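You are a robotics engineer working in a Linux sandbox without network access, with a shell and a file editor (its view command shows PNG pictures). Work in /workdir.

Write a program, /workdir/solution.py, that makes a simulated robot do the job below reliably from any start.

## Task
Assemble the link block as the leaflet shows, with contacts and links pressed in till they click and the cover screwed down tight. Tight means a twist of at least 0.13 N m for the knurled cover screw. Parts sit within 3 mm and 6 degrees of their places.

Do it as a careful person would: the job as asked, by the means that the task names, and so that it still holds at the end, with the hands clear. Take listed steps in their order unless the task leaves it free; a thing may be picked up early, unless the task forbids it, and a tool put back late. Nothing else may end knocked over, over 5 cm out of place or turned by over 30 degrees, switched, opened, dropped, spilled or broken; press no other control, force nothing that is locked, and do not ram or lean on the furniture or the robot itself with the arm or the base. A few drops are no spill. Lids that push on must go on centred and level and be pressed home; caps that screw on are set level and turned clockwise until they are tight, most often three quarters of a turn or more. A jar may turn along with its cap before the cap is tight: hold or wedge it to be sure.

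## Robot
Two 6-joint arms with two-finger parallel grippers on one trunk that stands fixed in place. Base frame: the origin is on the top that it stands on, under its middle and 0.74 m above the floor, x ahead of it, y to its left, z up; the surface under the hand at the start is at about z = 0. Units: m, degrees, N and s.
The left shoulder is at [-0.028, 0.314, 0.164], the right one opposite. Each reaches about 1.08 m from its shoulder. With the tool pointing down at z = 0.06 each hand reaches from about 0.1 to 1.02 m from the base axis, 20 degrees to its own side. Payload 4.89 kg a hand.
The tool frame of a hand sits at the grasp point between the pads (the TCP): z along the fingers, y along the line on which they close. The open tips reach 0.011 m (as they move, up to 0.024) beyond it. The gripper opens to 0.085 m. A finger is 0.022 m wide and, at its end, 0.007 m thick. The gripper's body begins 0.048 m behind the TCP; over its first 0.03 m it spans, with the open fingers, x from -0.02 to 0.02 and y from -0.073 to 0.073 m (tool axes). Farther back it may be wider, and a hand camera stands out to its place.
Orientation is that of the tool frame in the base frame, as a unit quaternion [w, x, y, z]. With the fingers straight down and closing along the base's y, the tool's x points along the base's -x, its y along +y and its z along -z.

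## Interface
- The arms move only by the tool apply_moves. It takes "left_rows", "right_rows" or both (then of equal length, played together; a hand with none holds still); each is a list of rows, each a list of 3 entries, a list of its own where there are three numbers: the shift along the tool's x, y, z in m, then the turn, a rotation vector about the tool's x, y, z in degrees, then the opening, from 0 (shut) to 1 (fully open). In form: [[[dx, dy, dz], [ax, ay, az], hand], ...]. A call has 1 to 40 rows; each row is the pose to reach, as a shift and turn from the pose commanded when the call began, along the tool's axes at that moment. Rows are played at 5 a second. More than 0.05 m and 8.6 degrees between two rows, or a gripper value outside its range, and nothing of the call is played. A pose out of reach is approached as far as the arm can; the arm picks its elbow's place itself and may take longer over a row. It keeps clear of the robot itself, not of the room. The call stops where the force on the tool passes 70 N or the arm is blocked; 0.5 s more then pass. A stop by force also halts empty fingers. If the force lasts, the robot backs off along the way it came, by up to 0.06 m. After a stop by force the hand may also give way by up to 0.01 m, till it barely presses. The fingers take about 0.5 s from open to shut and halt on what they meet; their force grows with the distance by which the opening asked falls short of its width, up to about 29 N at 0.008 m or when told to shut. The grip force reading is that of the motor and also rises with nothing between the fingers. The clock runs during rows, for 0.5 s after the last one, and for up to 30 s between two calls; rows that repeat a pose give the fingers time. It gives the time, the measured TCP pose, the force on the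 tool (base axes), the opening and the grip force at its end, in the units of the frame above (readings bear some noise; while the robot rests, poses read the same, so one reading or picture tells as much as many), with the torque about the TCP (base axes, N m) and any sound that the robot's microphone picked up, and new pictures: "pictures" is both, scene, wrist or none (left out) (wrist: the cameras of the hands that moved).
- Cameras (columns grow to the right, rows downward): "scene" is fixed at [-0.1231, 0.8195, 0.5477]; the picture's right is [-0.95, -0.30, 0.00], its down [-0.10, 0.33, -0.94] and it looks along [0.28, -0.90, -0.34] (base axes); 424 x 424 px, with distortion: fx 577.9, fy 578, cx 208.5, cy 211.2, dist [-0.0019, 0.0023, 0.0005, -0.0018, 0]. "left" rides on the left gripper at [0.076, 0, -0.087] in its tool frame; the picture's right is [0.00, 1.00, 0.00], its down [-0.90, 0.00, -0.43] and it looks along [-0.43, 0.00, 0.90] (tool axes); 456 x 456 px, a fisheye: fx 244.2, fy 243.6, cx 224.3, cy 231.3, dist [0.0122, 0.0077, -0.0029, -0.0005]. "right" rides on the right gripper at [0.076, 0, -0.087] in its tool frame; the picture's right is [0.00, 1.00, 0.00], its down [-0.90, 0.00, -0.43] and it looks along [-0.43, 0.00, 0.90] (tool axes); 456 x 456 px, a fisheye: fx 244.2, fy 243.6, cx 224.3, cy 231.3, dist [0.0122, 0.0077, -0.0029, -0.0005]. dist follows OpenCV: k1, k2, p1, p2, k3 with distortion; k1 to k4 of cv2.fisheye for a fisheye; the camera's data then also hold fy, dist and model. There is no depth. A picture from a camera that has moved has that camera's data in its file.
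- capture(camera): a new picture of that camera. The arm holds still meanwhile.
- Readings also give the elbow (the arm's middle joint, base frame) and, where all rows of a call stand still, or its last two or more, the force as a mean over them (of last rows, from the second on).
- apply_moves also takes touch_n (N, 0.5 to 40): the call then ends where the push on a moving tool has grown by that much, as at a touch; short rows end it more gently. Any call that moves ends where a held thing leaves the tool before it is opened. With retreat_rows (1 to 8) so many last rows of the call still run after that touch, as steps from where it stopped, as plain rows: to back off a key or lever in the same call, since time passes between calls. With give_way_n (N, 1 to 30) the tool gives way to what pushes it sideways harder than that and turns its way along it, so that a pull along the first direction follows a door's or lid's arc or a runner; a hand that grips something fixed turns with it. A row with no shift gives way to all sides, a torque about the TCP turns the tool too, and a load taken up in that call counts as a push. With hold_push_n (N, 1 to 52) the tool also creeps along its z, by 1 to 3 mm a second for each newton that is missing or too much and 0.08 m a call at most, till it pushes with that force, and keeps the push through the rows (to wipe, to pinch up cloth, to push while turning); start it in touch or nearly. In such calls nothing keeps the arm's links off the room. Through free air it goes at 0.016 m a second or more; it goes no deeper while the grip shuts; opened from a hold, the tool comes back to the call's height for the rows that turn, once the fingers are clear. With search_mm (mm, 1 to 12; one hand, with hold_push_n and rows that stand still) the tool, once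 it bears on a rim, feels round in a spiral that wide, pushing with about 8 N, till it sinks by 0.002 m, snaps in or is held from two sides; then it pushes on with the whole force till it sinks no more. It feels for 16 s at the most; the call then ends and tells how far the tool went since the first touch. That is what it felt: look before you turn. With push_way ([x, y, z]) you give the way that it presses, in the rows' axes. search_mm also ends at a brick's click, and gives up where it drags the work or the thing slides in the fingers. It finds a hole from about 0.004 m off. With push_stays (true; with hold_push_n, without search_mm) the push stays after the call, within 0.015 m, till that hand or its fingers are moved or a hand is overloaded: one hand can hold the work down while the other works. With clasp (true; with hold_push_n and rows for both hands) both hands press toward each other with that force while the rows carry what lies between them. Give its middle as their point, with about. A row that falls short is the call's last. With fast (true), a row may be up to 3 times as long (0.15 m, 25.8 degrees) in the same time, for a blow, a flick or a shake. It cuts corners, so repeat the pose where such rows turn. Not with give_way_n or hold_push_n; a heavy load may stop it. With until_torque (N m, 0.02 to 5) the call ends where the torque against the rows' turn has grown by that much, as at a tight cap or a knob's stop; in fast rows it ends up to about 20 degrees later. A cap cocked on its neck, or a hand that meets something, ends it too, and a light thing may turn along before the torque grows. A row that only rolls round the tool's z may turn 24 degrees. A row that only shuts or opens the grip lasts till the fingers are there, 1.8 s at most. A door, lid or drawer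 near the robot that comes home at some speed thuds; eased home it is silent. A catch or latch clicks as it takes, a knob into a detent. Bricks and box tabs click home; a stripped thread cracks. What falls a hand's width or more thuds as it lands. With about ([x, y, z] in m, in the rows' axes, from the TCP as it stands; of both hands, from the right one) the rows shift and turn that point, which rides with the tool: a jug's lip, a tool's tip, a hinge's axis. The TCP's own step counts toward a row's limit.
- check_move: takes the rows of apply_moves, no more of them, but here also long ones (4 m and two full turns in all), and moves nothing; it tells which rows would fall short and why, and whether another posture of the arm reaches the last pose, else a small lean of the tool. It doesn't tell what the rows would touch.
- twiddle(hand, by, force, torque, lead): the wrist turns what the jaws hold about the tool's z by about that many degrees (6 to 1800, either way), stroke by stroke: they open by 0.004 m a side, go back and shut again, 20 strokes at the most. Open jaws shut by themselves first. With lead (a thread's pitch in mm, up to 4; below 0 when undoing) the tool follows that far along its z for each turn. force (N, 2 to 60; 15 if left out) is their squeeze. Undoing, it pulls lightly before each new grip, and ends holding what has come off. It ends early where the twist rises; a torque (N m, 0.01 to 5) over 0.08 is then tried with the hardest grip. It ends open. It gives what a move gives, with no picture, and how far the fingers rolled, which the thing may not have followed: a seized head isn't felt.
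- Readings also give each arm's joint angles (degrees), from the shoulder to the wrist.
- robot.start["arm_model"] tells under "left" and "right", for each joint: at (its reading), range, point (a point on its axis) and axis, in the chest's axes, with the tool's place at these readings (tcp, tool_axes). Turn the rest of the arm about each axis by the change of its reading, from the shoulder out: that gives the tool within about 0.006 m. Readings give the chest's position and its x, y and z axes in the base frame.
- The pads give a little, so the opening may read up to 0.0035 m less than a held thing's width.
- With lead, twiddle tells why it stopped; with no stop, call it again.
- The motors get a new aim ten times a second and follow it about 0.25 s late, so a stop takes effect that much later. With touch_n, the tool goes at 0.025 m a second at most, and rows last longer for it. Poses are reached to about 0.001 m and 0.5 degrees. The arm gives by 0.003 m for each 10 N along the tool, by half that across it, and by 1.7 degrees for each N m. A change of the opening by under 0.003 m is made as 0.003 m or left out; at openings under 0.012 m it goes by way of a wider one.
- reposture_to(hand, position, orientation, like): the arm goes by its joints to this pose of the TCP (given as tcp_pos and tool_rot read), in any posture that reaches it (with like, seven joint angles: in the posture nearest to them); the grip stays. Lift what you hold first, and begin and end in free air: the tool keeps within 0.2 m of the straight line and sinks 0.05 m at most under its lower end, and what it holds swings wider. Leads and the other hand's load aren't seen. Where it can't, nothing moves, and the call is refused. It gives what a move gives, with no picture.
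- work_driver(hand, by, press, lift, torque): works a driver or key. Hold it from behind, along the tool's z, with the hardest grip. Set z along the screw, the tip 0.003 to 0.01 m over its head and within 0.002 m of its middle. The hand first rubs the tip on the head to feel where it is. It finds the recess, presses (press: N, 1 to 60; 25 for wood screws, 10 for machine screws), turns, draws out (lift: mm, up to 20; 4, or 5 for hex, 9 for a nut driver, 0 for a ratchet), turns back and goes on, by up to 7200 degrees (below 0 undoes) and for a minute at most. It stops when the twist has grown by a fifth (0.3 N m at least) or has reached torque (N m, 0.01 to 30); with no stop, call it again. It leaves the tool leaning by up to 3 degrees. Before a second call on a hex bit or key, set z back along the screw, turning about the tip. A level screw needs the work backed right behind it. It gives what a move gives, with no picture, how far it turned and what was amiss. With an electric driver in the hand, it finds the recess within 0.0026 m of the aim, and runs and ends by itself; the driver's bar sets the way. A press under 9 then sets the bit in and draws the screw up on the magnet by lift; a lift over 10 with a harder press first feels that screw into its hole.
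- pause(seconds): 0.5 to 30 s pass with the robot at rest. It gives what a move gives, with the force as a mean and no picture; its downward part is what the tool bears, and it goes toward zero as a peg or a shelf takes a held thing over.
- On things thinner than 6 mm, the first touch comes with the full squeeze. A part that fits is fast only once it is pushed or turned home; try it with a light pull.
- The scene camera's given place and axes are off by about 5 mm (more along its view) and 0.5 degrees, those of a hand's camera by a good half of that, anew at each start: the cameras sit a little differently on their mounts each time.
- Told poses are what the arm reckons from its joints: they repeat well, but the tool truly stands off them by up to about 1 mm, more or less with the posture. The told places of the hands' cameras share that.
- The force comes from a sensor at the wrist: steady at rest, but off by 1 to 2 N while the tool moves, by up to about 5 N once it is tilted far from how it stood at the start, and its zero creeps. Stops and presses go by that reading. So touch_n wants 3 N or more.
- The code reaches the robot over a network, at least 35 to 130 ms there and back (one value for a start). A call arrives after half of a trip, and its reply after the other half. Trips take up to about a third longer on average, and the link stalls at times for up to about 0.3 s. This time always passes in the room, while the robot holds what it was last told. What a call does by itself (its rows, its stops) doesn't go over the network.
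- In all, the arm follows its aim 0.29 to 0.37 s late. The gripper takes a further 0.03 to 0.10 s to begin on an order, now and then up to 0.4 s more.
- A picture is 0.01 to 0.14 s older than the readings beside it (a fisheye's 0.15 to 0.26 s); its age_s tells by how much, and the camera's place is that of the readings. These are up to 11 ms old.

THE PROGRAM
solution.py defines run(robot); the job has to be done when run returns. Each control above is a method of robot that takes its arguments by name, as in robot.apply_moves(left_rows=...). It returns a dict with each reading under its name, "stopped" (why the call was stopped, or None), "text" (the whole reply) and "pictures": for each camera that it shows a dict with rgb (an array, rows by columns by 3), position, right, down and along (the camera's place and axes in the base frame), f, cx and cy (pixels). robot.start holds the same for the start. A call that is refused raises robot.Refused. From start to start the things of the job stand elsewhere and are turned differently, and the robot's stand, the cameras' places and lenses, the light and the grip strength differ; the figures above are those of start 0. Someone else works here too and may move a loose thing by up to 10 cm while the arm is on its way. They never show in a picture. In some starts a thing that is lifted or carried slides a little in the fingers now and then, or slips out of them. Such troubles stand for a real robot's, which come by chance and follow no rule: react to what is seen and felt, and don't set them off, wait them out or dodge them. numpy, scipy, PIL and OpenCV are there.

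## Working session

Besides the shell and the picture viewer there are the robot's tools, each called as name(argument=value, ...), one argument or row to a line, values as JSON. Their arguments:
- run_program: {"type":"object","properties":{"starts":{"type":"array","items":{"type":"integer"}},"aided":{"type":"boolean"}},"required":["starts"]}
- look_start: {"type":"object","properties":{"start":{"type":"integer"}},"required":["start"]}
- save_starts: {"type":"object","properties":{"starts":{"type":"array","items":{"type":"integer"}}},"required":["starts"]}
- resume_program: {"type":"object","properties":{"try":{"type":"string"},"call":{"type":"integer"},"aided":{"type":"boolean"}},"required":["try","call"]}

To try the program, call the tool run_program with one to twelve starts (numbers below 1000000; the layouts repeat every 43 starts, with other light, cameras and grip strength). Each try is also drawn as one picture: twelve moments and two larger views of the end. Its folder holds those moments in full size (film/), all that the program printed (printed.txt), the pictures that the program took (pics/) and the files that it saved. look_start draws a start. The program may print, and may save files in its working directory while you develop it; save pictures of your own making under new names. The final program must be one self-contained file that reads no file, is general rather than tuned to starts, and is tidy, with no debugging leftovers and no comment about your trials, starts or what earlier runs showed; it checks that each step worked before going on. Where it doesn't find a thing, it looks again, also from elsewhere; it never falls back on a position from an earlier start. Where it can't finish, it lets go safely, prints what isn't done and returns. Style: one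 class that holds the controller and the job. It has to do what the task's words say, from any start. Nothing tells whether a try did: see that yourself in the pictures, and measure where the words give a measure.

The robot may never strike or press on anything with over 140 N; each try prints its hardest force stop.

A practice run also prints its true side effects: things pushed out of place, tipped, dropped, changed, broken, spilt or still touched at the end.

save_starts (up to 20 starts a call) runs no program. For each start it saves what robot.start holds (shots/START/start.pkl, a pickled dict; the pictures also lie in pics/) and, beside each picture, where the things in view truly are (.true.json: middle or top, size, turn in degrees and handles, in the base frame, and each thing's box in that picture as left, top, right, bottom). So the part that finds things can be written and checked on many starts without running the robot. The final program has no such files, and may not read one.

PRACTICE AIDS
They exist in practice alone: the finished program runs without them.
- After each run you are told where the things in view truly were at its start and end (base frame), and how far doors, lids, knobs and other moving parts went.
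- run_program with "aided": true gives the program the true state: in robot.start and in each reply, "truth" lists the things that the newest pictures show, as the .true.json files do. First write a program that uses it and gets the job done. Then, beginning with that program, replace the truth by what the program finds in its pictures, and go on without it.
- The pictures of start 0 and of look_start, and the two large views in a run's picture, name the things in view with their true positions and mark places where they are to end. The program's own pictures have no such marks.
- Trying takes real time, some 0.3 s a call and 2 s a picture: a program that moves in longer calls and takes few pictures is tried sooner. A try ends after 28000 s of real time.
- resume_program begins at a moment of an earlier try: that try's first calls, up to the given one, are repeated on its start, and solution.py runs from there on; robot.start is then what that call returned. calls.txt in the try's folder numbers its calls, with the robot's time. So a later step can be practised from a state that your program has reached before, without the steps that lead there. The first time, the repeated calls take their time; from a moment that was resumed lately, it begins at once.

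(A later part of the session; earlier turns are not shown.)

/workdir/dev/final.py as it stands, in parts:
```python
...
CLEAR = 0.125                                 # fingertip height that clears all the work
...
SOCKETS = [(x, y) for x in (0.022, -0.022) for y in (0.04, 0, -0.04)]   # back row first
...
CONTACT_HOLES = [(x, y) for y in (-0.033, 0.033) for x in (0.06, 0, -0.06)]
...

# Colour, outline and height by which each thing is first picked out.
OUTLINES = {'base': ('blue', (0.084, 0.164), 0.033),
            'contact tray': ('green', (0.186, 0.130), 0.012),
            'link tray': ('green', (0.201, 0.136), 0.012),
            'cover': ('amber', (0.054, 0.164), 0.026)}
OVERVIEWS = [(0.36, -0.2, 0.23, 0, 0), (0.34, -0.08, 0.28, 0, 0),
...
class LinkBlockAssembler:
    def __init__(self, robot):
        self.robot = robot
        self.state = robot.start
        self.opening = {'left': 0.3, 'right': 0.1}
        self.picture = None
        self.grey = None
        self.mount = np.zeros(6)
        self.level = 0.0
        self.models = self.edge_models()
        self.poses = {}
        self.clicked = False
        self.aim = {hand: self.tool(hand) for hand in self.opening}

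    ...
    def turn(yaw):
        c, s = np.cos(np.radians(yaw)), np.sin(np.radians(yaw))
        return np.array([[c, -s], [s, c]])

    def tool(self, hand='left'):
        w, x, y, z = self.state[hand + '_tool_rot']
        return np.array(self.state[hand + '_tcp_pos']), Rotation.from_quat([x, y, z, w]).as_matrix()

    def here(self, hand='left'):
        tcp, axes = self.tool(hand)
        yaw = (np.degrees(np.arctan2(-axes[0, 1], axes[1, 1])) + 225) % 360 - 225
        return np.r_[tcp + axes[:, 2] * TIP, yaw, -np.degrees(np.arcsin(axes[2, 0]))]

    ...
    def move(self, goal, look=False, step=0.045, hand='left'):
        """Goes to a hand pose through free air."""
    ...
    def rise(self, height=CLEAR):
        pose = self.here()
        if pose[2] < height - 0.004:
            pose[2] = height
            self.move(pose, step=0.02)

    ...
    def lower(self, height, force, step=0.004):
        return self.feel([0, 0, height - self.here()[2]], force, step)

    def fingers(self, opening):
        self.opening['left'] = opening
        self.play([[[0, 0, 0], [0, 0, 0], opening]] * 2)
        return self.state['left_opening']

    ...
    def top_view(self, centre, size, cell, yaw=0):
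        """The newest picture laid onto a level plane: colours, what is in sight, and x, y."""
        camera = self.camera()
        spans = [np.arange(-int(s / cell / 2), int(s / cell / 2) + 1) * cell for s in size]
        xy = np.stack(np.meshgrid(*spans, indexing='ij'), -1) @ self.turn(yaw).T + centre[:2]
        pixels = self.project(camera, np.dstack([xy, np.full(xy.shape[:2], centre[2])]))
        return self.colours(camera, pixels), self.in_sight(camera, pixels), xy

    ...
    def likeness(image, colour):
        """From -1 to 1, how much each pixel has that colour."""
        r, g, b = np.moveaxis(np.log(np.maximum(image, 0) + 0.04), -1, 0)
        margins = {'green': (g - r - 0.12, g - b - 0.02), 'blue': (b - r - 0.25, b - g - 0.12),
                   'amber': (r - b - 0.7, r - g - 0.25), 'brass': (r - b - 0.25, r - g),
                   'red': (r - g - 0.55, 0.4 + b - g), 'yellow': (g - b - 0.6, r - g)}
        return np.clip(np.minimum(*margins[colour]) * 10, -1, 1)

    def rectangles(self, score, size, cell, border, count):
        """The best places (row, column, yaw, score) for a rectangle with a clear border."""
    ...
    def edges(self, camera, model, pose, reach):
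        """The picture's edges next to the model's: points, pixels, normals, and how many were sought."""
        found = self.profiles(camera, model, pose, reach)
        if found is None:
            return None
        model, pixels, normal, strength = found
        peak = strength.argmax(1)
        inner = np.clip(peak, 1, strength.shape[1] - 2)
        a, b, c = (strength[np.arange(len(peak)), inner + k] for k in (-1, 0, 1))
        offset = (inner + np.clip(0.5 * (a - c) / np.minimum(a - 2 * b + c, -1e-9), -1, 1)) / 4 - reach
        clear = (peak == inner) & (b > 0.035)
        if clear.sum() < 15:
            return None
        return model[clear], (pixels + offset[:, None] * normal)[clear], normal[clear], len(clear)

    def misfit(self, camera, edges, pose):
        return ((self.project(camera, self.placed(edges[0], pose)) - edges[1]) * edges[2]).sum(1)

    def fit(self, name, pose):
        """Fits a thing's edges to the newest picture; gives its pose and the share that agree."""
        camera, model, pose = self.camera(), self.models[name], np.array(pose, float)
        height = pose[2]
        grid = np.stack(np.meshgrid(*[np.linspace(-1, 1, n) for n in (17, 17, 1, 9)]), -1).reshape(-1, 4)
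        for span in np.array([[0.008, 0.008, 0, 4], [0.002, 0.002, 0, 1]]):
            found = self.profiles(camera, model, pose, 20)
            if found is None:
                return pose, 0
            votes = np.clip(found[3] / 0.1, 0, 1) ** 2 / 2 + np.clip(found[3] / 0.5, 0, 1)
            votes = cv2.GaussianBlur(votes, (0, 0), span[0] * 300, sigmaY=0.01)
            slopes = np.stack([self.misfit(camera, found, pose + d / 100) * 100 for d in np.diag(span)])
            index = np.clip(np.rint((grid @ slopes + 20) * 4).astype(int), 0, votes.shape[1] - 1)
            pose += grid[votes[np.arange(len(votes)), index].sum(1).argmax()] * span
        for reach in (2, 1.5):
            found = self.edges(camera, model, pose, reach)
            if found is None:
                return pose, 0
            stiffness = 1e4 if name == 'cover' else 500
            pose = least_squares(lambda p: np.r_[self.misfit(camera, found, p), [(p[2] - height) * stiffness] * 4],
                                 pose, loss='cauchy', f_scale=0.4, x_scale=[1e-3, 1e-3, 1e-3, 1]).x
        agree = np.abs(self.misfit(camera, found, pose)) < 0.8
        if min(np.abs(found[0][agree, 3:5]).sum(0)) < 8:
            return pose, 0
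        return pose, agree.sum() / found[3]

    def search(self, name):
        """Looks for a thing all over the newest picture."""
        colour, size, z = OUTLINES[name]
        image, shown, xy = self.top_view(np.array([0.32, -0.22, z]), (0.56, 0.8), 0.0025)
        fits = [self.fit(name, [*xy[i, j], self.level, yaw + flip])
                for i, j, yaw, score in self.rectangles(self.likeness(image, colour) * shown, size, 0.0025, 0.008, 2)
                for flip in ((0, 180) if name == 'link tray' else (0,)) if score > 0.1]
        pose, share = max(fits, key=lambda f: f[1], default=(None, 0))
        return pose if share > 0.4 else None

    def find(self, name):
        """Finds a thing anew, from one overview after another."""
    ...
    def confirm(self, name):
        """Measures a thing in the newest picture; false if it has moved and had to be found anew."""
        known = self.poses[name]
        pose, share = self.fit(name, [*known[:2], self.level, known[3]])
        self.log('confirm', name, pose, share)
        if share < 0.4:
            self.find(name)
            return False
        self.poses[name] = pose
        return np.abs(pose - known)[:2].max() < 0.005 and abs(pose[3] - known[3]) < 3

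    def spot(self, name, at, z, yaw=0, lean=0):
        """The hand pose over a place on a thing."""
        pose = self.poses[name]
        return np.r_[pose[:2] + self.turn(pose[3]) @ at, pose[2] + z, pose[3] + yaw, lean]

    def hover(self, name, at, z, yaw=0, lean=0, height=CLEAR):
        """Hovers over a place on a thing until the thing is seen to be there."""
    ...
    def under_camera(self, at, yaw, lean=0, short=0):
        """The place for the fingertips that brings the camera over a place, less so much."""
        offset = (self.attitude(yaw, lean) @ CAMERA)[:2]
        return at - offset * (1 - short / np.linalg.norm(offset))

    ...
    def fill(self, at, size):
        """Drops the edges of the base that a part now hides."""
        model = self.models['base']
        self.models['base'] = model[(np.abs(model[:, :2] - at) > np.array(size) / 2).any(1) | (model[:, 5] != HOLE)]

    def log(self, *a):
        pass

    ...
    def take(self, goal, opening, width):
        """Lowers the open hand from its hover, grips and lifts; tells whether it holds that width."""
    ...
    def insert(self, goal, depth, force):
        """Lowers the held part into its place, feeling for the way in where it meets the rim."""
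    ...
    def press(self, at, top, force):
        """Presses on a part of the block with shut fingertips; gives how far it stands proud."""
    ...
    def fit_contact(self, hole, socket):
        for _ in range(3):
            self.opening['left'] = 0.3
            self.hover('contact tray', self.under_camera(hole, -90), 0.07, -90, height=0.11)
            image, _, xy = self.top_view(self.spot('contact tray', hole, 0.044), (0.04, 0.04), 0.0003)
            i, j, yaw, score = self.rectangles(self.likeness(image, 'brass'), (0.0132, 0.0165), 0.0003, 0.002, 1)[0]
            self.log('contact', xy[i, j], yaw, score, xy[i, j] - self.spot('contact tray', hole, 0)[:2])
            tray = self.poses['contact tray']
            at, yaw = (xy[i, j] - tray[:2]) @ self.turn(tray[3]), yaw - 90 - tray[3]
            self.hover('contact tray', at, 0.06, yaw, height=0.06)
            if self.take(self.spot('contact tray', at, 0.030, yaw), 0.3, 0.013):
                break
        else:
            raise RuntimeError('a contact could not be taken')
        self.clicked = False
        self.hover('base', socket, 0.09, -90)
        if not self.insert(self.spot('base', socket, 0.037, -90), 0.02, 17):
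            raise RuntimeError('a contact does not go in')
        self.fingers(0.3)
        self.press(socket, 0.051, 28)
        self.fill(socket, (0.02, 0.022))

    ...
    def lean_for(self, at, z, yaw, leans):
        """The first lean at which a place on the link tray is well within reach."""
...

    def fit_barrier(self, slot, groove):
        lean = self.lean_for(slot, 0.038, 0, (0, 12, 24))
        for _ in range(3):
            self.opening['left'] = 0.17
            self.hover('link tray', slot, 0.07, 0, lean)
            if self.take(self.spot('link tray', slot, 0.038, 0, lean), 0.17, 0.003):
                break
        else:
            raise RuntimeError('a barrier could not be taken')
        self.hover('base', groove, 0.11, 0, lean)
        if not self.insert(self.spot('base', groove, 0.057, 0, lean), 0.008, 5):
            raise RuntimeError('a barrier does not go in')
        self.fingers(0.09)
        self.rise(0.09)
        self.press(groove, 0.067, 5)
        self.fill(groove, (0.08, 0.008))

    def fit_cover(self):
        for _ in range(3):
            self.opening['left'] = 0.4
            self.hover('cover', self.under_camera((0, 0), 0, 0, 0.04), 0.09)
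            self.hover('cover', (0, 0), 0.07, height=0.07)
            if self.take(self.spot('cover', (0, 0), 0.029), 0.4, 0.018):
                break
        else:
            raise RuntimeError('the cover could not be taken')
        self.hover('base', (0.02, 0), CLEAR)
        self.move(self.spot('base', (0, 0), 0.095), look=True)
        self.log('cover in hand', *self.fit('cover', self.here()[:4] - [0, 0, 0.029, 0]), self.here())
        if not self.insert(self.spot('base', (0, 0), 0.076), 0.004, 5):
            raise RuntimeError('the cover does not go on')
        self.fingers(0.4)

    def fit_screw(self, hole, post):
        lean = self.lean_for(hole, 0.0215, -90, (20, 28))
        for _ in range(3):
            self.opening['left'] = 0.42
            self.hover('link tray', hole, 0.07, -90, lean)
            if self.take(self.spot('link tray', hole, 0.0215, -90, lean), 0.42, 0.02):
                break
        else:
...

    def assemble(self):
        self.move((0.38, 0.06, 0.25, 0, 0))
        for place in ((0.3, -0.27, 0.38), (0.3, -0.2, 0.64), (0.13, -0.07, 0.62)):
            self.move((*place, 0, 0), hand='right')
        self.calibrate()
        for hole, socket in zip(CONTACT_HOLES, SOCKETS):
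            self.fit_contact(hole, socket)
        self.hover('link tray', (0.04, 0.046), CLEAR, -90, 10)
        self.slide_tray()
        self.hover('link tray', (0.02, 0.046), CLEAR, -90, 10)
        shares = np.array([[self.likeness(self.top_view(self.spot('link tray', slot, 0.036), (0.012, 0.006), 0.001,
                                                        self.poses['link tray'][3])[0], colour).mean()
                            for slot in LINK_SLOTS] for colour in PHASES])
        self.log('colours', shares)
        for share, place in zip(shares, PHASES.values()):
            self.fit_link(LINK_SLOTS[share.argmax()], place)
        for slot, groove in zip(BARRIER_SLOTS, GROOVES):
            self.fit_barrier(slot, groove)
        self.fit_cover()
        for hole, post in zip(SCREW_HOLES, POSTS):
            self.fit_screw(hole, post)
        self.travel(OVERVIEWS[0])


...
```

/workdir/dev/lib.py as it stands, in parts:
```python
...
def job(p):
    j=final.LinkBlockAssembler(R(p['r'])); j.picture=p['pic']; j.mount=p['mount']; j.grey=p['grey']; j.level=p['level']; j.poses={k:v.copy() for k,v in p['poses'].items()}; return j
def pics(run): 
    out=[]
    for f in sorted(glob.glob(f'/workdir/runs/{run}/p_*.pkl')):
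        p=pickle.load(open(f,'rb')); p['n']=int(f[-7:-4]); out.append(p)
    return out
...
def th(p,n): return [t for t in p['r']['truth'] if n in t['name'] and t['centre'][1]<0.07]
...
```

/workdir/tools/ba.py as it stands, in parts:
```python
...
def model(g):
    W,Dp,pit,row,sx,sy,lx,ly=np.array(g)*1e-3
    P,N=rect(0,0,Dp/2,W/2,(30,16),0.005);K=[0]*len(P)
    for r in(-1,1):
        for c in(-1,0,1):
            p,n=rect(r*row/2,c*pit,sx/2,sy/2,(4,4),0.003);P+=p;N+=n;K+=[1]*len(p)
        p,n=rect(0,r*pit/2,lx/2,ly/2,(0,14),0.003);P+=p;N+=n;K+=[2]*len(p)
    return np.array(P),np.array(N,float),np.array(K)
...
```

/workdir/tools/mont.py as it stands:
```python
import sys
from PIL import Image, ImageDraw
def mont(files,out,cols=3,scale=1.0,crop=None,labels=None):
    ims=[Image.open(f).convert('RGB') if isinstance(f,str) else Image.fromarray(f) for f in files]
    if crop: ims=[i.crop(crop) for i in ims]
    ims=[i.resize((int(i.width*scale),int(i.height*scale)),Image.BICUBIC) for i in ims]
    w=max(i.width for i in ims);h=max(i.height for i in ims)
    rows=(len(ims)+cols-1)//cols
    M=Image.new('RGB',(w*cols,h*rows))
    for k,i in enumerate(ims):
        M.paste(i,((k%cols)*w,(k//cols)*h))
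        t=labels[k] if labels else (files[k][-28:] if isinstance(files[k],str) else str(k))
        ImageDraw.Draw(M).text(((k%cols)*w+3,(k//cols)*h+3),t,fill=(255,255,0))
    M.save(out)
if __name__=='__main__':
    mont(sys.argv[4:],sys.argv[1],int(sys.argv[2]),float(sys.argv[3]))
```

View /workdir/v/a.png

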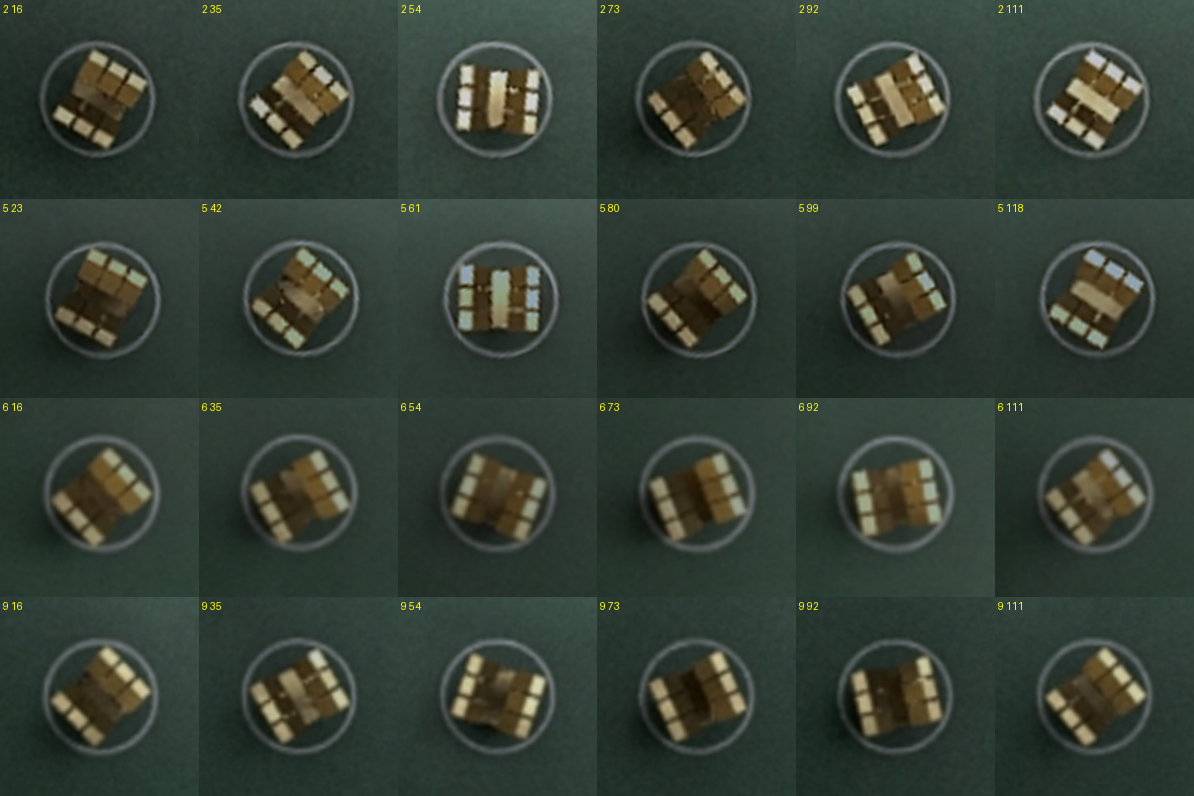

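```bash
cd /workdir && python3 - <<'E'
s=open('dev/final.py').read()
s=s.replace("normal[clear], len(clear)\n","normal[clear], (model[:, 3:5] ** 2).sum(0)\n")
s=s.replace("""        agree = np.abs(self.misfit(camera, found, pose)) < 0.8
        if min(np.abs(found[0][agree, 3:5]).sum(0)) < 8:
            return pose, 0
        return pose, agree.sum() / found[3]
""","""        agree = np.abs(self.misfit(camera, found, pose)) < 0.8
        return pose, min((found[0][agree, 3:5] ** 2).sum(0) / (found[3] + 5))
""")
s=s.replace("stiffness = 1e4 if name == 'cover' else 500","stiffness = 1e4 if name == 'cover' else 1000")
open('dev/final.py','w').write(s)
E
cat > dev/t5.py <<'E'
import sys,os; sys.path.insert(0,'/workdir/dev'); os.environ['OMP_NUM_THREADS']='1'
from lib import *
from multiprocessing import Pool
def go(s):
    rng=np.random.default_rng(s); P=pics(f'020_start{s}'); out=[]
    for p in P[7:]:
        j=job(p); h=j.here()
        if h[2]>0.15: continue
        name=min(j.poses,key=lambda n:np.hypot(*(j.poses[n][:2]-h[:2]-[0,0.02])))
        b=j.poses[name]; loc=(h[:2]-b[:2])@j.turn(b[3]); z=j.level; key=name
        cov=[t for t in th(p,'cover') if 'amber' in t['name'] and 0.07<t['centre'][2]<0.082 and p['r']['left_opening']!=0.018 and abs(loc[1])>0.05]
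        if name=='base':
            if cov: name='cover'; z+=0.047; key=f'covered {loc[1]:.2f} {round((h[3]-b[3])/90)}'
            elif abs(h[3]-b[3])<20: continue
            elif h[2]>0.094:
                key='base link'
                for at in SOCKETS: j.fill(at,(0.02,0.022))
        else: key+=f' {h[2]:.2f}'
        pose,sh=j.fit(name,[b[0],b[1],z,b[3]]); fal=[]
        for _ in range(10):
            a=rng.choice([0,1,2,3])*np.pi/2+np.radians(b[3])+rng.normal()*0.15; d=rng.uniform(0.012,0.07)
            q,f=j.fit(name,[pose[0]+d*np.cos(a),pose[1]+d*np.sin(a),z,pose[3]+rng.normal()*2])
            if np.hypot(*(q-pose)[:2])>0.003: fal.append(f)
        out.append((key,sh,fal))
    return out
if __name__=='__main__':
    res=sum(Pool(4).map(go,(2,4,5,6,7,8,9,10)),[])
    for k in sorted({r[0] for r in res}):
        t=np.array([r[1] for r in res if r[0]==k]); f=np.array(sum([r[2] for r in res if r[0]==k],[]))
        if len(t)>2: print(f'{k:22s}',len(t),'true',np.percentile(t,[0,10,50]),'false',np.percentile(f,[50,90,98,100]))
E
nproc; time python3 dev/t5.py
```

```text
2
base                   47 true [0.37 0.48 0.6 ] false [0.15 0.31 0.42 0.56]
base link              25 true [0.3  0.32 0.43] false [0.15 0.26 0.38 0.6 ]
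contact tray 0.06      48 true [0.64 0.76 0.81] false [0.12 0.3  0.43 0.46]
contact tray 0.07      48 true [0.59 0.71 0.82] false [0.13 0.37 0.46 0.49]
cover 0.07             8 true [0.7  0.72 0.76] false [0.02 0.32 0.34 0.36]
cover 0.09             8 true [0.55 0.71 0.79] false [0.   0.35 0.38 0.38]
cover 0.13             8 true [0. 0. 0.] false [0.   0.   0.   0.11]
covered -0.07 -1       8 true [0.23 0.26 0.61] false [0.   0.18 0.25 0.27]
covered 0.07 -1        8 true [0.59 0.59 0.71] false [0.   0.01 0.12 0.29]
covered 0.07 0         8 true [0.6  0.71 0.76] false [0.   0.09 0.17 0.26]
link tray 0.07         57 true [0.5  0.56 0.62] false [0.18 0.32 0.4  0.47]
link tray 0.12         9 true [0.47 0.51 0.58] false [0.21 0.35 0.41 0.45]
link tray 0.13         7 true [0.6  0.61 0.64] false [0.28 0.4  0.45 0.46]
real	0m50.035s
user	1m30.041s
sys	0m8.346s
```

```bash
cd /workdir && python3 - <<'E'
s=open('dev/final.py').read()
s=s.replace("""        self.poses = {}
""","""        self.poses = {}
        self.raised = dict.fromkeys(OUTLINES, 0.0)
""")
s=s.replace("""np.array([0.32, -0.22, z]), (0.56""","""np.array([0.32, -0.22, z + self.raised[name]]), (0.56""")
s=s.replace("self.fit(name, [*xy[i, j], self.level, yaw + flip])","self.fit(name, [*xy[i, j], self.level + self.raised[name], yaw + flip])")
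s=s.replace("return pose if share > 0.4 else None","self.log('search', name, pose, share)\n        return pose if share > 0.35 else None")
s=s.replace("""        pose, share = self.fit(name, [*known[:2], self.level, known[3]])
        self.log('confirm', name, pose, share)
        if share < 0.4:
            self.find(name)
            return False
        self.poses[name] = pose
        return np.abs(pose - known)[:2].max() < 0.005 and abs(pose[3] - known[3]) < 3
""","""        pose, share = self.fit(name, [*known[:2], self.level + self.raised[name], known[3]])
        self.log('confirm', name, pose, share)
        if share < 0.22 or np.abs(pose - known)[:2].max() > 0.005 or abs(pose[3] - known[3]) > 3:
            self.find(name)
            return False
        self.poses[name] = pose
        return True
""")
s=s.replace("""            i, j, yaw, score = self.rectangles(self.likeness(image, 'brass'), (0.0132, 0.0165), 0.0003, 0.002, 1)[0]
""","""            glint = cv2.morphologyEx(image[..., 0], cv2.MORPH_OPEN, np.ones((5, 5))) / np.median(image[..., 0])
            metal = np.maximum(self.likeness(image, 'brass'), np.clip(glint * 4 - 7, -1, 1))
            i, j, yaw, score = self.rectangles(metal, (0.0132, 0.0165), 0.0003, 0.002, 1)[0]
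""")
a=s.index("    def fit_barrier"); b=s.index("    def assemble")
s=s[:a]+'''    def fit_barrier(self, slot, groove):
        lean = self.lean_for(slot, 0.033, -90, (0, 10, 20))
        for _ in range(3):
            self.opening['left'] = 1
            self.hover('link tray', slot, 0.07, -90, lean)
            if self.take(self.spot('link tray', slot, 0.033, -90, lean), 1, 0.076):
                break
        else:
            raise RuntimeError('a barrier could not be taken')
        self.hover('base', np.subtract(groove, (0, 0.01)), 0.11, -90, lean)
        if not self.insert(self.spot('base', groove, 0.052, -90, lean), 0.008, 5):
            raise RuntimeError('a barrier does not go in')
        self.fingers(1)
        self.rise(0.09)
        self.press(groove, 0.067, 5)
        self.fill(groove, (0.08, 0.008))

    def fit_cover(self):
        for _ in range(3):
            self.opening['left'] = 0.4
            self.hover('cover', self.under_camera((0, 0), 0, 0, 0.04), 0.09)
            self.hover('cover', (0, 0), 0.07, height=0.07)
            if self.take(self.spot('cover', (0, 0), 0.029), 0.4, 0.018):
                break
        else:
            raise RuntimeError('the cover could not be taken')
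        self.hover('base', (0.045, 0), CLEAR)
        self.move(self.spot('base', (0, 0), 0.095), look=True)
        self.log('cover in hand', *self.fit('cover', self.here()[:4] - [0, 0, 0.029, 0]), self.here())
        if not self.insert(self.spot('base', (0, 0), 0.076), 0.004, 5):
            raise RuntimeError('the cover does not go on')
        self.fingers(0.4)
        self.raised['cover'] = 0.047
        self.poses['cover'] = self.poses['base'] + [0, 0, 0.047, 0]

    def fit_screw(self, hole, post):
        lean = self.lean_for(hole, 0.0215, -90, (20, 28))
        for _ in range(3):
            self.opening['left'] = 0.42
            self.hover('link tray', hole, 0.07, -90, lean)
            if self.take(self.spot('link tray', hole, 0.0215, -90, lean), 0.42, 0.02):
                break
        else:
            raise RuntimeError('a screw could not be taken')
        self.hover('cover', np.subtract(post, (0, 0.015)), 0.068, -90, lean)
        if not self.insert(self.spot('cover', post, 0.0375, -90, lean), 0.004, 4):
            raise RuntimeError('a screw does not go in')
        self.fingers(0.36)
        self.hover('cover', post, 0.078, 0)
        self.move(self.spot('cover', post, 0.053))
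        self.lower(self.spot('cover', post, 0.036)[2], 6)
        for _ in range(4):
            if self.note(self.robot.twiddle(hand='left', by=900, force=15, lead=1.0, torque=0.17)):
                break
        self.aim['left'] = self.tool()
        self.opening['left'] = 0.36
        self.rise(0.11)
        self.poses['base'] = self.poses['cover'] - [0, 0, 0.047, 0]
        self.press(post, 0.086, 5)

'''+s[b:]
open('dev/final.py','w').write(s)
E
cat > dev/entry1.py <<'E'

def _mine(j):
    return [t for t in j._truth if t['centre'][1] < 0.1]
def DEV_ENTRY(j):
    note = j.note; j._truth = j.robot.start['truth']
    def note2(r):
        if r.get('truth'): j._truth = r['truth']
        return note(r)
    j.note = note2
    def wrap(name):
        f = getattr(j, name)
        def g(*a):
            try: f(*a)
            except (LookupError, RuntimeError) as e:
                h = j.here(); j.log('EVENT', name, str(a), repr(e), h); print('EVENT', name, a[-1:], repr(e)[:50], (h[:3] * 1e3).round())
                if isinstance(e, RuntimeError): raise
                j.opening['left'] = 0.3; j.rise(0.14); j.move(np.r_[h[:2] + [0, -0.05], 0.16, -90, 0], look=True)
                for t in _mine(j):
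                    if t['tilt'] > 3: j.log('EVENT now', t['name'], t['centre'], t['yaw'], t['tilt']); print('  now', t['name'], t['centre'], t['tilt'])
                if name != 'fit_contact': raise
        setattr(j, name, g)
    for n in ('fit_contact', 'fit_link', 'fit_barrier', 'fit_cover', 'fit_screw'): wrap(n)
    j.assemble()
E
cat dev/final.py dev/tail.py dev/entry1.py > solution.py
python3 - <<'E'
import sys; sys.path.insert(0,'/workdir/dev')
from lib import *
for s in (2,5,6,9):
    P=pics(f'020_start{s}'); k=0
    for p in P[7:]:
        j=job(p); h=j.here()
        if h[2]>0.2 and p['n']>200:
            j.raised['cover']=0.047 if p['n']>260 else 0
            j.log=lambda *a: print(a[1],round(a[3],2),end='; ')
            j.search('cover'); j.search('base'); j.search('link tray'); print('|',end='')
        if p['n']>128 or abs(h[2]-0.07)>0.004 or k>5: continue
        j.poses['contact tray'],_=j.fit('contact tray',j.poses['contact tray'])
        c=j.spot('contact tray',CONTACT_HOLES[k],0.044)
        image,_,xy=j.top_view(c,(0.04,0.04),0.0003); k+=1
        glint = cv2.morphologyEx(image[..., 0], cv2.MORPH_OPEN, np.ones((5, 5))) / np.median(image[..., 0])
        metal = np.maximum(j.likeness(image, 'brass'), np.clip(glint * 4 - 7, -1, 1))
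        a,b,yaw,score=j.rectangles(metal, (0.0132, 0.0165), 0.0003, 0.002, 1)[0]
        t=min(th(p,'contact'),key=lambda t:np.hypot(*(np.array(t['centre'][:2])-c[:2]))+abs(t['centre'][2]-.024))
        print(((xy[a,b]-c[:2])*1e3).round(1),round((yaw-t['yaw']+90)%180-90),round(float(score),2),end=' ')
    print()
E
```

```text
[0. 0.] -89 0.87 [0.  0.3] -90 0.84 [0.  0.3] 88 0.82 [0. 0.] -90 0.87 [0.  0.3] -90 0.86 [0.3 0. ] -90 0.81 cover 0.74; base 0.52; link tray 0.74; |cover 0.86; base 0; link tray 0.77; |cover 0.49; base 0; link tray 0.9; |cover 0.74; base 0; link tray 0.75; |cover 0.77; base 0; link tray 0.28; |cover 0.85; base 0; link tray 0.77; |
[0.  0.3] -89 0.86 [0. 0.] -90 0.83 [0.3 0. ] -89 0.81 [0.3 0. ] -90 0.86 [0.3 0. ] 89 0.86 [0.3 0.3] 89 0.84 cover 0.79; base 0; link tray 0.74; |cover 0.81; base 0; link tray 0.75; |cover 0.73; base 0; link tray 0.76; |cover 0.74; base 0; link tray 0.75; |cover 0.73; base 0; link tray 0.26; |cover 0.83; base 0; link tray 0.75; |
[0.  0.3] 89 0.87 [0. 0.] -89 0.87 [0.  0.3] -90 0.89 [0. 0.] 89 0.86 [0.  0.3] -89 0.87 [0.3 0.3] -89 0.87 cover 0.67; base 0; link tray 0.73; |cover 0.82; base 0; link tray 0.73; |cover 0.72; base 0; link tray 0.93; |cover 0.7; base 0; link tray 0.75; |cover 0.75; base 0; link tray 0.27; |cover 0.83; base 0; link tray 0.73; |
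[0.  0.3] -89 0.84 [0.  0.3] -90 0.88 [0.  0.3] -89 0.88 [0.  0.3] -90 0.86 [0.  0.3] 89 0.86 [0.  0.3] 89 0.87 cover 0.77; base 0.47; link tray 0.74; |cover 0.85; base 0; link tray 0.75; |cover 0.71; base 0; link tray 0.85; |cover 0.71; base 0; link tray 0.75; |cover 0.72; base 0; link tray 0.32; |cover 0.84; base 0; link tray 0.75; |
```

```bash
cd /workdir && python3 - <<'E'
import sys; sys.path.insert(0,'/workdir/dev')
from lib import *
ims=[]
for s in (5,6,9,7):
    p=[p for p in pics(f'020_start{s}') if job(p).here()[2]>0.2 and p['n']>200][0]; j=job(p)
    image, shown, xy = j.top_view(np.array([0.32, -0.22, 0.033]), (0.56, 0.8), 0.0025)
    sc=j.likeness(image,'blue')*shown
    print([(xy[a,b].round(3).tolist(),int(y),round(float(c),2)) for a,b,y,c in j.rectangles(sc,(0.084,0.164),0.0025,0.008,3)],j.poses['base'])
    ims+=[np.clip(image[::-1,::-1]*150,0,255).astype('uint8')[40:170,90:250],np.dstack([(sc[::-1,::-1]*127+128).astype('uint8')]*3)[40:170,90:250]]
mont(ims,'v/a.png',4,2)
E
```

```text
[([0.52, 0.07], -3, 0.06), ([0.52, -0.528], 3, 0.06), ([0.518, 0.013], -3, 0.06)] [ 0.34 -0.24  0.    9.07]
[([0.518, -0.512], 3, 0.06), ([0.515, 0.088], -3, 0.06), ([0.512, 0.013], -3, 0.06)] [ 0.37 -0.25  0.   -0.15]
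[([0.325, -0.235], 6, 0.15), ([0.518, 0.055], -3, 0.06), ([0.518, -0.503], 3, 0.06)] [ 0.33 -0.24  0.    6.69]
[([0.358, -0.235], -9, 0.15), ([0.518, 0.09], -3, 0.06), ([0.518, -0.53], 3, 0.06)] [  0.36  -0.24  -0.   -10.37]
```

View /workdir/v/a.png

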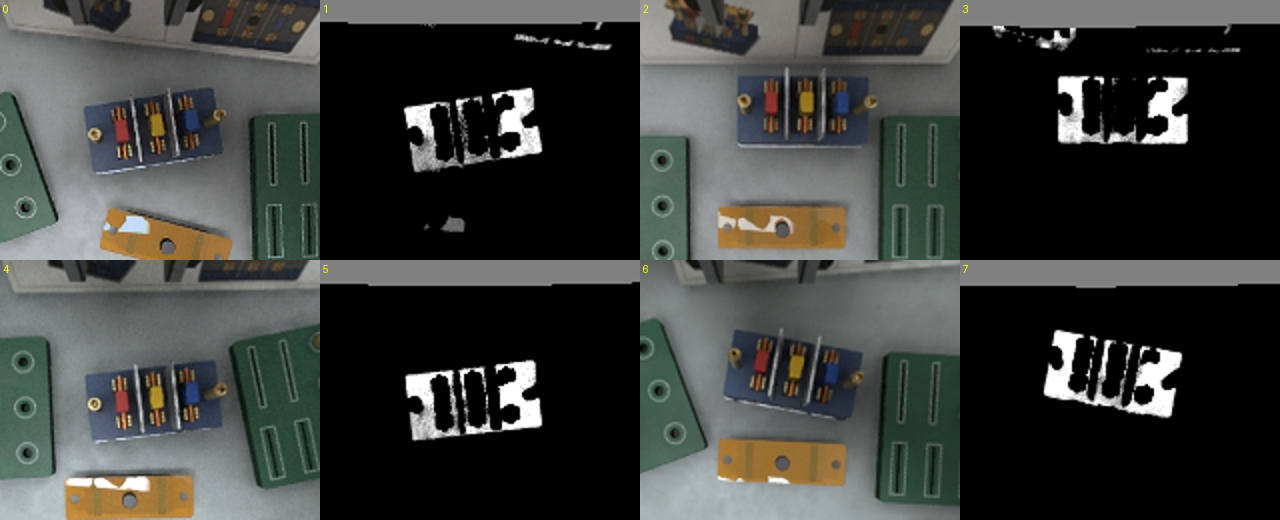

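```bash
cd /workdir && python3 - <<'E'
s=open('dev/final.py').read()
s=s.replace("""# Colour, outline and height by which each thing is first picked out.
OUTLINES = {'base': ('blue', (0.084, 0.164), 0.033),
            'contact tray': ('green', (0.186, 0.130), 0.012),
            'link tray': ('green', (0.201, 0.136), 0.012),
            'cover': ('amber', (0.054, 0.164), 0.026)}""","""# Colour, outline and height by which each thing is first picked out, and the widest gap in its colour.
OUTLINES = {'base': ('blue', (0.084, 0.164), 0.033, 0.048),
            'contact tray': ('green', (0.186, 0.130), 0.012, 0.008),
            'link tray': ('green', (0.201, 0.136), 0.012, 0.008),
            'cover': ('amber', (0.054, 0.164), 0.026, 0.028)}""")
s=s.replace("colour, size, z = OUTLINES[name]","colour, size, z, gap = OUTLINES[name]")
s=s.replace("""        fits = [self.fit(name, [*xy[i, j], self.level + self.raised[name], yaw + flip])
                for i, j, yaw, score in self.rectangles(self.likeness(image, colour) * shown, size, 0.0025, 0.008, 2)""","""        disc = cv2.getStructuringElement(cv2.MORPH_ELLIPSE, (int(gap / 0.0025),) * 2)
        patches = cv2.morphologyEx(np.where(shown, self.likeness(image, colour), -1), cv2.MORPH_CLOSE, disc) * shown
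        fits = [self.fit(name, [*xy[i, j], self.level + self.raised[name], yaw + flip])
                for i, j, yaw, score in self.rectangles(patches, size, 0.0025, 0.008, 2)""")
open('dev/final.py','w').write(s)
E
cat dev/final.py dev/tail.py dev/entry1.py > solution.py
python3 - <<'E'
import sys; sys.path.insert(0,'/workdir/dev')
from lib import *
for s in (2,4,5,6,7,8,9,10):
    P=[p for p in pics(f'020_start{s}') if job(p).here()[2]>0.2]
    for p in (P[0],[p for p in P if p['n']>200][0]):
        j=job(p); j.grey=P[-1]['grey']
        j.log=lambda *a: print(a[1],round(a[3],2),end='; ')
        for n in OUTLINES: j.search(n)
    print()
E
```

```text
base 0.74; contact tray 0.85; link tray 0.72; cover 0.6; base 0.52; contact tray 0.95; link tray 0.74; cover 0.74; 
base 0.89; contact tray 0.74; link tray 0.71; cover 0.79; base 0.52; contact tray 0.79; link tray 0.75; cover 0.73; 
base 0.67; contact tray 0.86; link tray 0.72; cover 0.55; base 0.41; contact tray 0.95; link tray 0.74; cover 0.79; 
base 0.84; contact tray 0.85; link tray 0.67; cover 0.58; base 0.38; contact tray 0.95; link tray 0.73; cover 0.67; 
base 0.84; contact tray 0.87; link tray 0.72; cover 0.38; base 0.51; contact tray 0.95; link tray 0.74; cover 0.8; 
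base 0.92; contact tray 0.73; link tray 0.71; cover 0.43; base 0.4; contact tray 0.93; link tray 0.73; cover 0.74; 
base 0.87; contact tray 0.82; link tray 0.72; cover 0.77; base 0.47; contact tray 0.95; link tray 0.74; cover 0.77; 
base 0.86; contact tray 0.81; link tray 0.67; cover 0.74; base 0.53; contact tray 0.95; link tray 0.74; cover 0.59; 
```

run_program(
  starts=[2,10,11,13,14,15],
  aided=true,
)

```text
start 2: the program ran to its end; ended at 876 s after 294 calls; force stops 0; side effects: none; picture: runs/021_start2/film.png
truly, at the start (base frame, m): blue contact base middle [0.343, -0.25, 0.036], turned -99.0 degrees; white phase barrier middle [0.321, -0.399, 0.027], turned -97.0 degrees; white phase barrier middle [0.315, -0.441, 0.027], turned -97.0 degrees; amber clear cover middle [0.231, -0.238, 0.032], turned -85.0 degrees; heavy fork contact middle [0.164, -0.034, 0.024], turned -36.0 degrees; heavy fork contact middle [0.183, -0.097, 0.024], turned -94.0 degrees; heavy fork contact middle [0.221, -0.016, 0.024], turned -62.0 degrees; heavy fork contact middle [0.241, -0.079, 0.024], turned -45.0 degrees; heavy fork contact middle [0.278, 0.002, 0.024], turned -51.0 degrees; heavy fork contact middle [0.298, -0.061, 0.024], turned -31.0 degrees; red blade link middle [0.214, -0.432, 0.023], turned -97.0 degrees; yellow blade link middle [0.208, -0.478, 0.023], turned -97.0 degrees; blue blade link middle [0.219, -0.386, 0.023], turned -97.0 degrees; knurled cover screw middle [0.284, -0.485, 0.018], turned 33.0 degrees; knurled cover screw middle [0.337, -0.492, 0.018], turned 53.0 degrees; link block leaflet middle [0.569, -0.246, 0.133], turned -75.0 degrees
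truly, at the end (base frame, m): blue contact base middle [0.341, -0.25, 0.036], turned -99.0 degrees; white phase barrier middle [0.344, -0.228, 0.046], turned -99.0 degrees; white phase barrier middle [0.338, -0.269, 0.046], turned -99.0 degrees; amber clear cover middle [0.341, -0.249, 0.079], turned -99.0 degrees; heavy fork contact middle [0.313, -0.286, 0.031], turned -99.0 degrees; heavy fork contact middle [0.319, -0.246, 0.031], turned -99.0 degrees; heavy fork contact middle [0.326, -0.207, 0.031], turned -100.0 degrees; knurled cover screw middle [0.352, -0.181, 0.074], turned -38.0 degrees; knurled cover screw middle [0.33, -0.319, 0.074], turned 42.0 degrees; link block leaflet middle [0.569, -0.246, 0.133], turned -75.0 degrees; green kit board middle [0.231, -0.238, 0.011], turned -85.0 degrees; green kit board middle [0.229, -0.049, 0.008], turned -73.0 degrees; green kit board middle [0.267, -0.439, 0.008], turned -97.0 degrees; black pressure gauge middle [0.354, 0.137, 0.041], turned -68.0 degrees; push-in hose tail middle [0.292, 0.137, 0.03], turned 177.0 degrees; blue release collet middle [0.23, 0.137, 0.016], turned -136.0 degrees

start 10: the program ran to its end; ended at 603 s after 260 calls; force stops 0; side effects: none; picture: runs/021_start10/film.png
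truly, at the start (base frame, m): blue contact base middle [0.377, -0.238, 0.036], turned -71.0 degrees; white phase barrier middle [0.354, -0.381, 0.027], turned -81.0 degrees; white phase barrier middle [0.361, -0.422, 0.027], turned -81.0 degrees; amber clear cover middle [0.234, -0.25, 0.032], turned -88.0 degrees; heavy fork contact middle [0.256, 0.008, 0.024], turned -53.0 degrees; heavy fork contact middle [0.256, -0.058, 0.024], turned -111.0 degrees; heavy fork contact middle [0.316, 0.008, 0.024], turned -80.0 degrees; heavy fork contact middle [0.316, -0.058, 0.024], turned -62.0 degrees; heavy fork contact middle [0.376, 0.008, 0.024], turned -68.0 degrees; heavy fork contact middle [0.376, -0.058, 0.024], turned -49.0 degrees; red blade link middle [0.261, -0.443, 0.023], turned -81.0 degrees; yellow blade link middle [0.269, -0.488, 0.023], turned -81.0 degrees; blue blade link middle [0.254, -0.397, 0.023], turned -81.0 degrees; knurled cover screw middle [0.343, -0.474, 0.018], turned 49.0 degrees; knurled cover screw middle [0.397, -0.465, 0.018], turned 70.0 degrees; green kit board middle [0.316, -0.025, 0.008], turned -90.0 degrees
truly, at the end (base frame, m): blue contact base middle [0.377, -0.237, 0.036], turned -71.0 degrees; white phase barrier middle [0.383, -0.256, 0.046], turned -71.0 degrees; amber clear cover middle [0.377, -0.237, 0.079], turned -71.0 degrees; knurled cover screw middle [0.354, -0.171, 0.074], turned 42.0 degrees; knurled cover screw middle [0.377, -0.513, 0.01], turned 73.0 degrees; green kit board middle [0.318, -0.433, 0.008], turned -81.0 degrees; link block leaflet middle [0.561, -0.216, 0.133], turned -89.0 degrees; green kit board middle [0.234, -0.25, 0.011], turned -88.0 degrees
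EVENT fit_contact ((-0.022, 0.04),) LookupError('dropped') [379.  11. 119.]
EVENT fit_contact ((-0.022, -0.04),) LookupError('dropped') [259.   9. 124.]
  now heavy fork contact [0.24, -0.001, 0.023] 90
EVENT fit_screw ((0, -0.07),) LookupError('dropped') [ 401. -465.  125.]
  now white phase barrier [0.37, -0.216, 0.046] 6
  now heavy fork contact [0.24, -0.001, 0.023] 90
  now knurled cover screw [0.377, -0.513, 0.01] 90
136, in rise
    self.move(pose, step=0.02)
    ~~~~~~~~~^^^^^^^^^^^^^^^^^
  File "solution.py", line 128, in move
    stopped = self.play(self.rows(part + rest, self.opening[hand], hand), hand, **options)
  File "solution.py", line 118, in play
    raise LookupError('dropped')
LookupError: dropped

start 11: the program ran to its end; ended at 856 s after 301 calls; force stops 0; side effects: none; picture: runs/021_start11/film.png
truly, at the start (base frame, m): blue contact base middle [0.329, -0.243, 0.036], turned -102.0 degrees; white phase barrier middle [0.323, -0.383, 0.027], turned -91.0 degrees; white phase barrier middle [0.322, -0.425, 0.027], turned -91.0 degrees; amber clear cover middle [0.193, -0.233, 0.032], turned -107.0 degrees; heavy fork contact middle [0.26, -0.01, 0.024], turned -40.0 degrees; heavy fork contact middle [0.275, -0.075, 0.024], turned -98.0 degrees; heavy fork contact middle [0.318, 0.003, 0.024], turned -67.0 degrees; heavy fork contact middle [0.333, -0.061, 0.024], turned -49.0 degrees; heavy fork contact middle [0.377, 0.016, 0.024], turned -56.0 degrees; heavy fork contact middle [0.392, -0.048, 0.024], turned -36.0 degrees; red blade link middle [0.22, -0.426, 0.023], turned -91.0 degrees; yellow blade link middle [0.219, -0.472, 0.023], turned -91.0 degrees; blue blade link middle [0.221, -0.38, 0.023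], turned -91.0 degrees; knurled cover screw middle [0.295, -0.472, 0.018], turned 38.0 degrees; knurled cover screw middle [0.349, -0.473, 0.018], turned 59.0 degrees; green kit board middle [0.274, -0.428, 0.008], turned -91.0 degrees
truly, at the end (base frame, m): blue contact base middle [0.327, -0.241, 0.036], turned -101.0 degrees; white phase barrier middle [0.331, -0.22, 0.046], turned -101.0 degrees; white phase barrier middle [0.323, -0.261, 0.046], turned -101.0 degrees; amber clear cover middle [0.327, -0.241, 0.079], turned -101.0 degrees; heavy fork contact middle [0.298, -0.276, 0.031], turned -101.0 degrees; heavy fork contact middle [0.305, -0.237, 0.031], turned -100.0 degrees; heavy fork contact middle [0.313, -0.198, 0.031], turned -101.0 degrees; knurled cover screw middle [0.34, -0.172, 0.074], turned 13.0 degrees; knurled cover screw middle [0.314, -0.31, 0.074], turned 35.0 degrees; link block leaflet middle [0.599, -0.207, 0.133], turned -96.0 degrees; green kit board middle [0.193, -0.233, 0.011], turned -107.0 degrees; green kit board middle [0.325, -0.03, 0.008], turned -77.0 degrees; green kit board middle [0.273, -0.428, 0.008], turned -91.0 degrees; black pressure gauge middle [0.354, 0.137, 0.041], turned -68.0 degrees; push-in hose tail middle [0.292, 0.137, 0.03], turned 177.0 degrees; blue release collet middle [0.23, 0.137, 0.016], turned -136.0 degrees

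start 13: the program ran to its end; ended at 840 s after 294 calls; force stops 0; side effects: none; picture: runs/021_start13/film.png
truly, at the start (base frame, m): blue contact base middle [0.33, -0.244, 0.036], turned -95.0 degrees; white phase barrier middle [0.387, -0.393, 0.027], turned -98.0 degrees; white phase barrier middle [0.381, -0.435, 0.027], turned -98.0 degrees; amber clear cover middle [0.179, -0.212, 0.032], turned -93.0 degrees; heavy fork contact middle [0.274, -0.006, 0.024], turned -61.0 degrees; heavy fork contact middle [0.264, -0.071, 0.024], turned -120.0 degrees; heavy fork contact middle [0.334, -0.015, 0.024], turned -88.0 degrees; heavy fork contact middle [0.324, -0.08, 0.024], turned -71.0 degrees; heavy fork contact middle [0.393, -0.023, 0.024], turned -77.0 degrees; heavy fork contact middle [0.383, -0.089, 0.024], turned -57.0 degrees; red blade link middle [0.279, -0.425, 0.023], turned -98.0 degrees; yellow blade link middle [0.273, -0.47, 0.023], turned -98.0 degrees; blue blade link middle [0.286, -0.379, 0.023], turned -98.0 degrees; knurled cover screw middle [0.349, -0.479, 0.018], turned 32.0 degrees; knurled cover screw middle [0.402, -0.486, 0.018], turned 53.0 degrees; green kit board middle [0.333, -0.432, 0.008], turned -98.0 degrees
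truly, at the end (base frame, m): blue contact base middle [0.328, -0.238, 0.036], turned -94.0 degrees; white phase barrier middle [0.33, -0.217, 0.046], turned -94.0 degrees; white phase barrier middle [0.327, -0.258, 0.046], turned -94.0 degrees; amber clear cover middle [0.329, -0.238, 0.079], turned -94.0 degrees; heavy fork contact middle [0.304, -0.277, 0.031], turned -94.0 degrees; heavy fork contact middle [0.306, -0.237, 0.031], turned -94.0 degrees; heavy fork contact middle [0.309, -0.197, 0.031], turned -94.0 degrees; heavy fork contact middle [0.353, -0.2, 0.031], turned -94.0 degrees; red blade link middle [0.331, -0.199, 0.05], turned -94.0 degrees; knurled cover screw middle [0.333, -0.169, 0.074], turned 18.0 degrees; knurled cover screw middle [0.323, -0.308, 0.074], turned -3.0 degrees; link block leaflet middle [0.58, -0.228, 0.133], turned -94.0 degrees; green kit board middle [0.329, -0.047, 0.008], turned -99.0 degrees; green kit board middle [0.179, -0.212, 0.011], turned -93.0 degrees; green kit board middle [0.332, -0.432, 0.008], turned -98.0 degrees; black pressure gauge middle [0.354, 0.137, 0.041], turned -68.0 degrees

start 14: the program ran to its end; ended at 852 s after 299 calls; force stops 0; side effects: none; picture: runs/021_start14/film.png
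truly, at the start (base frame, m): blue contact base middle [0.386, -0.247, 0.036], turned -96.0 degrees; white phase barrier middle [0.31, -0.399, 0.027], turned -97.0 degrees; white phase barrier middle [0.305, -0.44, 0.027], turned -97.0 degrees; amber clear cover middle [0.207, -0.203, 0.032], turned -85.0 degrees; heavy fork contact middle [0.224, -0.001, 0.024], turned -53.0 degrees; heavy fork contact middle [0.224, -0.067, 0.024], turned -111.0 degrees; heavy fork contact middle [0.284, 0.0, 0.024], turned -80.0 degrees; heavy fork contact middle [0.284, -0.066, 0.024], turned -62.0 degrees; heavy fork contact middle [0.344, 0.0, 0.024], turned -68.0 degrees; heavy fork contact middle [0.344, -0.066, 0.024], turned -48.0 degrees; red blade link middle [0.203, -0.432, 0.023], turned -97.0 degrees; yellow blade link middle [0.198, -0.478, 0.023], turned -97.0 degrees; blue blade link middle [0.209, -0.387, 0.023], turned -97.0 degrees; knurled cover screw middle [0.274, -0.485, 0.018], turned 33.0 degrees; knurled cover screw middle [0.327, -0.491, 0.018], turned 54.0 degrees; link block leaflet middle [0.594, -0.176, 0.133], turned -86.0 degrees
truly, at the end (base frame, m): blue contact base middle [0.383, -0.245, 0.036], turned -96.0 degrees; white phase barrier middle [0.385, -0.225, 0.046], turned -95.0 degrees; white phase barrier middle [0.381, -0.265, 0.046], turned -96.0 degrees; amber clear cover middle [0.383, -0.245, 0.079], turned -95.0 degrees; heavy fork contact middle [0.358, -0.283, 0.031], turned -96.0 degrees; heavy fork contact middle [0.224, -0.067, 0.024], turned -111.0 degrees; heavy fork contact middle [0.361, -0.243, 0.031], turned -96.0 degrees; heavy fork contact middle [0.365, -0.203, 0.031], turned -96.0 degrees; heavy fork contact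 middle [0.409, -0.207, 0.031], turned -96.0 degrees; red blade link middle [0.387, -0.205, 0.05], turned -95.0 degrees; yellow blade link middle [0.383, -0.245, 0.05], turned -96.0 degrees; knurled cover screw middle [0.39, -0.175, 0.074], turned 22.0 degrees; knurled cover screw middle [0.377, -0.315, 0.074], turned -12.0 degrees; link block leaflet middle [0.594, -0.176, 0.133], turned -86.0 degrees; green kit board middle [0.207, -0.203, 0.011], turned -85.0 degrees; green kit board middle [0.284, -0.034, 0.008], turned -90.0 degrees
EVENT fit_contact ((0.022, -0.04),) LookupError('dropped') [223. -65.  50.]

start 15: the program ran to its end; ended at 340 s after 179 calls; force stops 0; side effects: none; picture: runs/021_start15/film.png
truly, at the start (base frame, m): blue contact base middle [0.321, -0.251, 0.036], turned -85.0 degrees; white phase barrier middle [0.365, -0.393, 0.027], turned -85.0 degrees; white phase barrier middle [0.368, -0.435, 0.027], turned -85.0 degrees; amber clear cover middle [0.209, -0.242, 0.032], turned -92.0 degrees; heavy fork contact middle [0.268, 0.038, 0.024], turned -49.0 degrees; heavy fork contact middle [0.273, -0.028, 0.024], turned -107.0 degrees; heavy fork contact middle [0.328, 0.042, 0.024], turned -76.0 degrees; heavy fork contact middle [0.333, -0.024, 0.024], turned -58.0 degrees; heavy fork contact middle [0.388, 0.046, 0.024], turned -64.0 degrees; heavy fork contact middle [0.393, -0.02, 0.024], turned -44.0 degrees; red blade link middle [0.267, -0.447, 0.023], turned -85.0 degrees; yellow blade link middle [0.271, -0.493, 0.023], turned -85.0 degrees; blue blade link middle [0.263, -0.401, 0.023], turned -85.0 degrees; knurled cover screw middle [0.346, -0.485, 0.018], turned 44.0 degrees; knurled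 cover screw middle [0.4, -0.481, 0.018], turned 65.0 degrees; link block leaflet middle [0.604, -0.209, 0.133], turned -87.0 degrees
truly, at the end (base frame, m): blue contact base middle [0.32, -0.251, 0.036], turned -85.0 degrees; white phase barrier middle [0.365, -0.393, 0.027], turned -85.0 degrees; white phase barrier middle [0.368, -0.435, 0.027], turned -85.0 degrees; amber clear cover middle [0.209, -0.242, 0.032], turned -92.0 degrees; heavy fork contact middle [0.301, -0.293, 0.031], turned -85.0 degrees; heavy fork contact middle [0.345, -0.289, 0.031], turned -85.0 degrees; heavy fork contact middle [0.298, -0.253, 0.031], turned -85.0 degrees; heavy fork contact middle [0.341, -0.249, 0.031], turned -85.0 degrees; heavy fork contact middle [0.294, -0.213, 0.031], turned -85.0 degrees; heavy fork contact middle [0.338, -0.209, 0.031], turned -85.0 degrees; red blade link middle [0.316, -0.211, 0.05], turned -84.0 degrees; yellow blade link middle [0.32, -0.251, 0.05], turned -85.0 degrees; blue blade link middle [0.261, -0.424, 0.023], turned -121.0 degrees; knurled cover screw middle [0.346, -0.485, 0.018], turned 44.0 degrees; knurled cover screw middle [0.4, -0.481, 0.018], turned 65.0 degrees; green kit board middle [0.32, -0.443, 0.008], turned -85.0 degrees
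EVENT fit_link ((0, -0.04),) LookupError('dropped') [ 262. -401.   51.]
  now blue blade link [0.261, -0.424, 0.023] 90
n take
    self.feel([0, 0, 0.02], 15)
    ~~~~~~~~~^^^^^^^^^^^^^^^^^^
  File "solution.py", line 153, in feel
    return bool(self.play(rows, touch_n=force))
                ~~~~~~~~~^^^^^^^^^^^^^^^^^^^^^
  File "solution.py", line 118, in play
    raise LookupError('dropped')
LookupError: dropped
```

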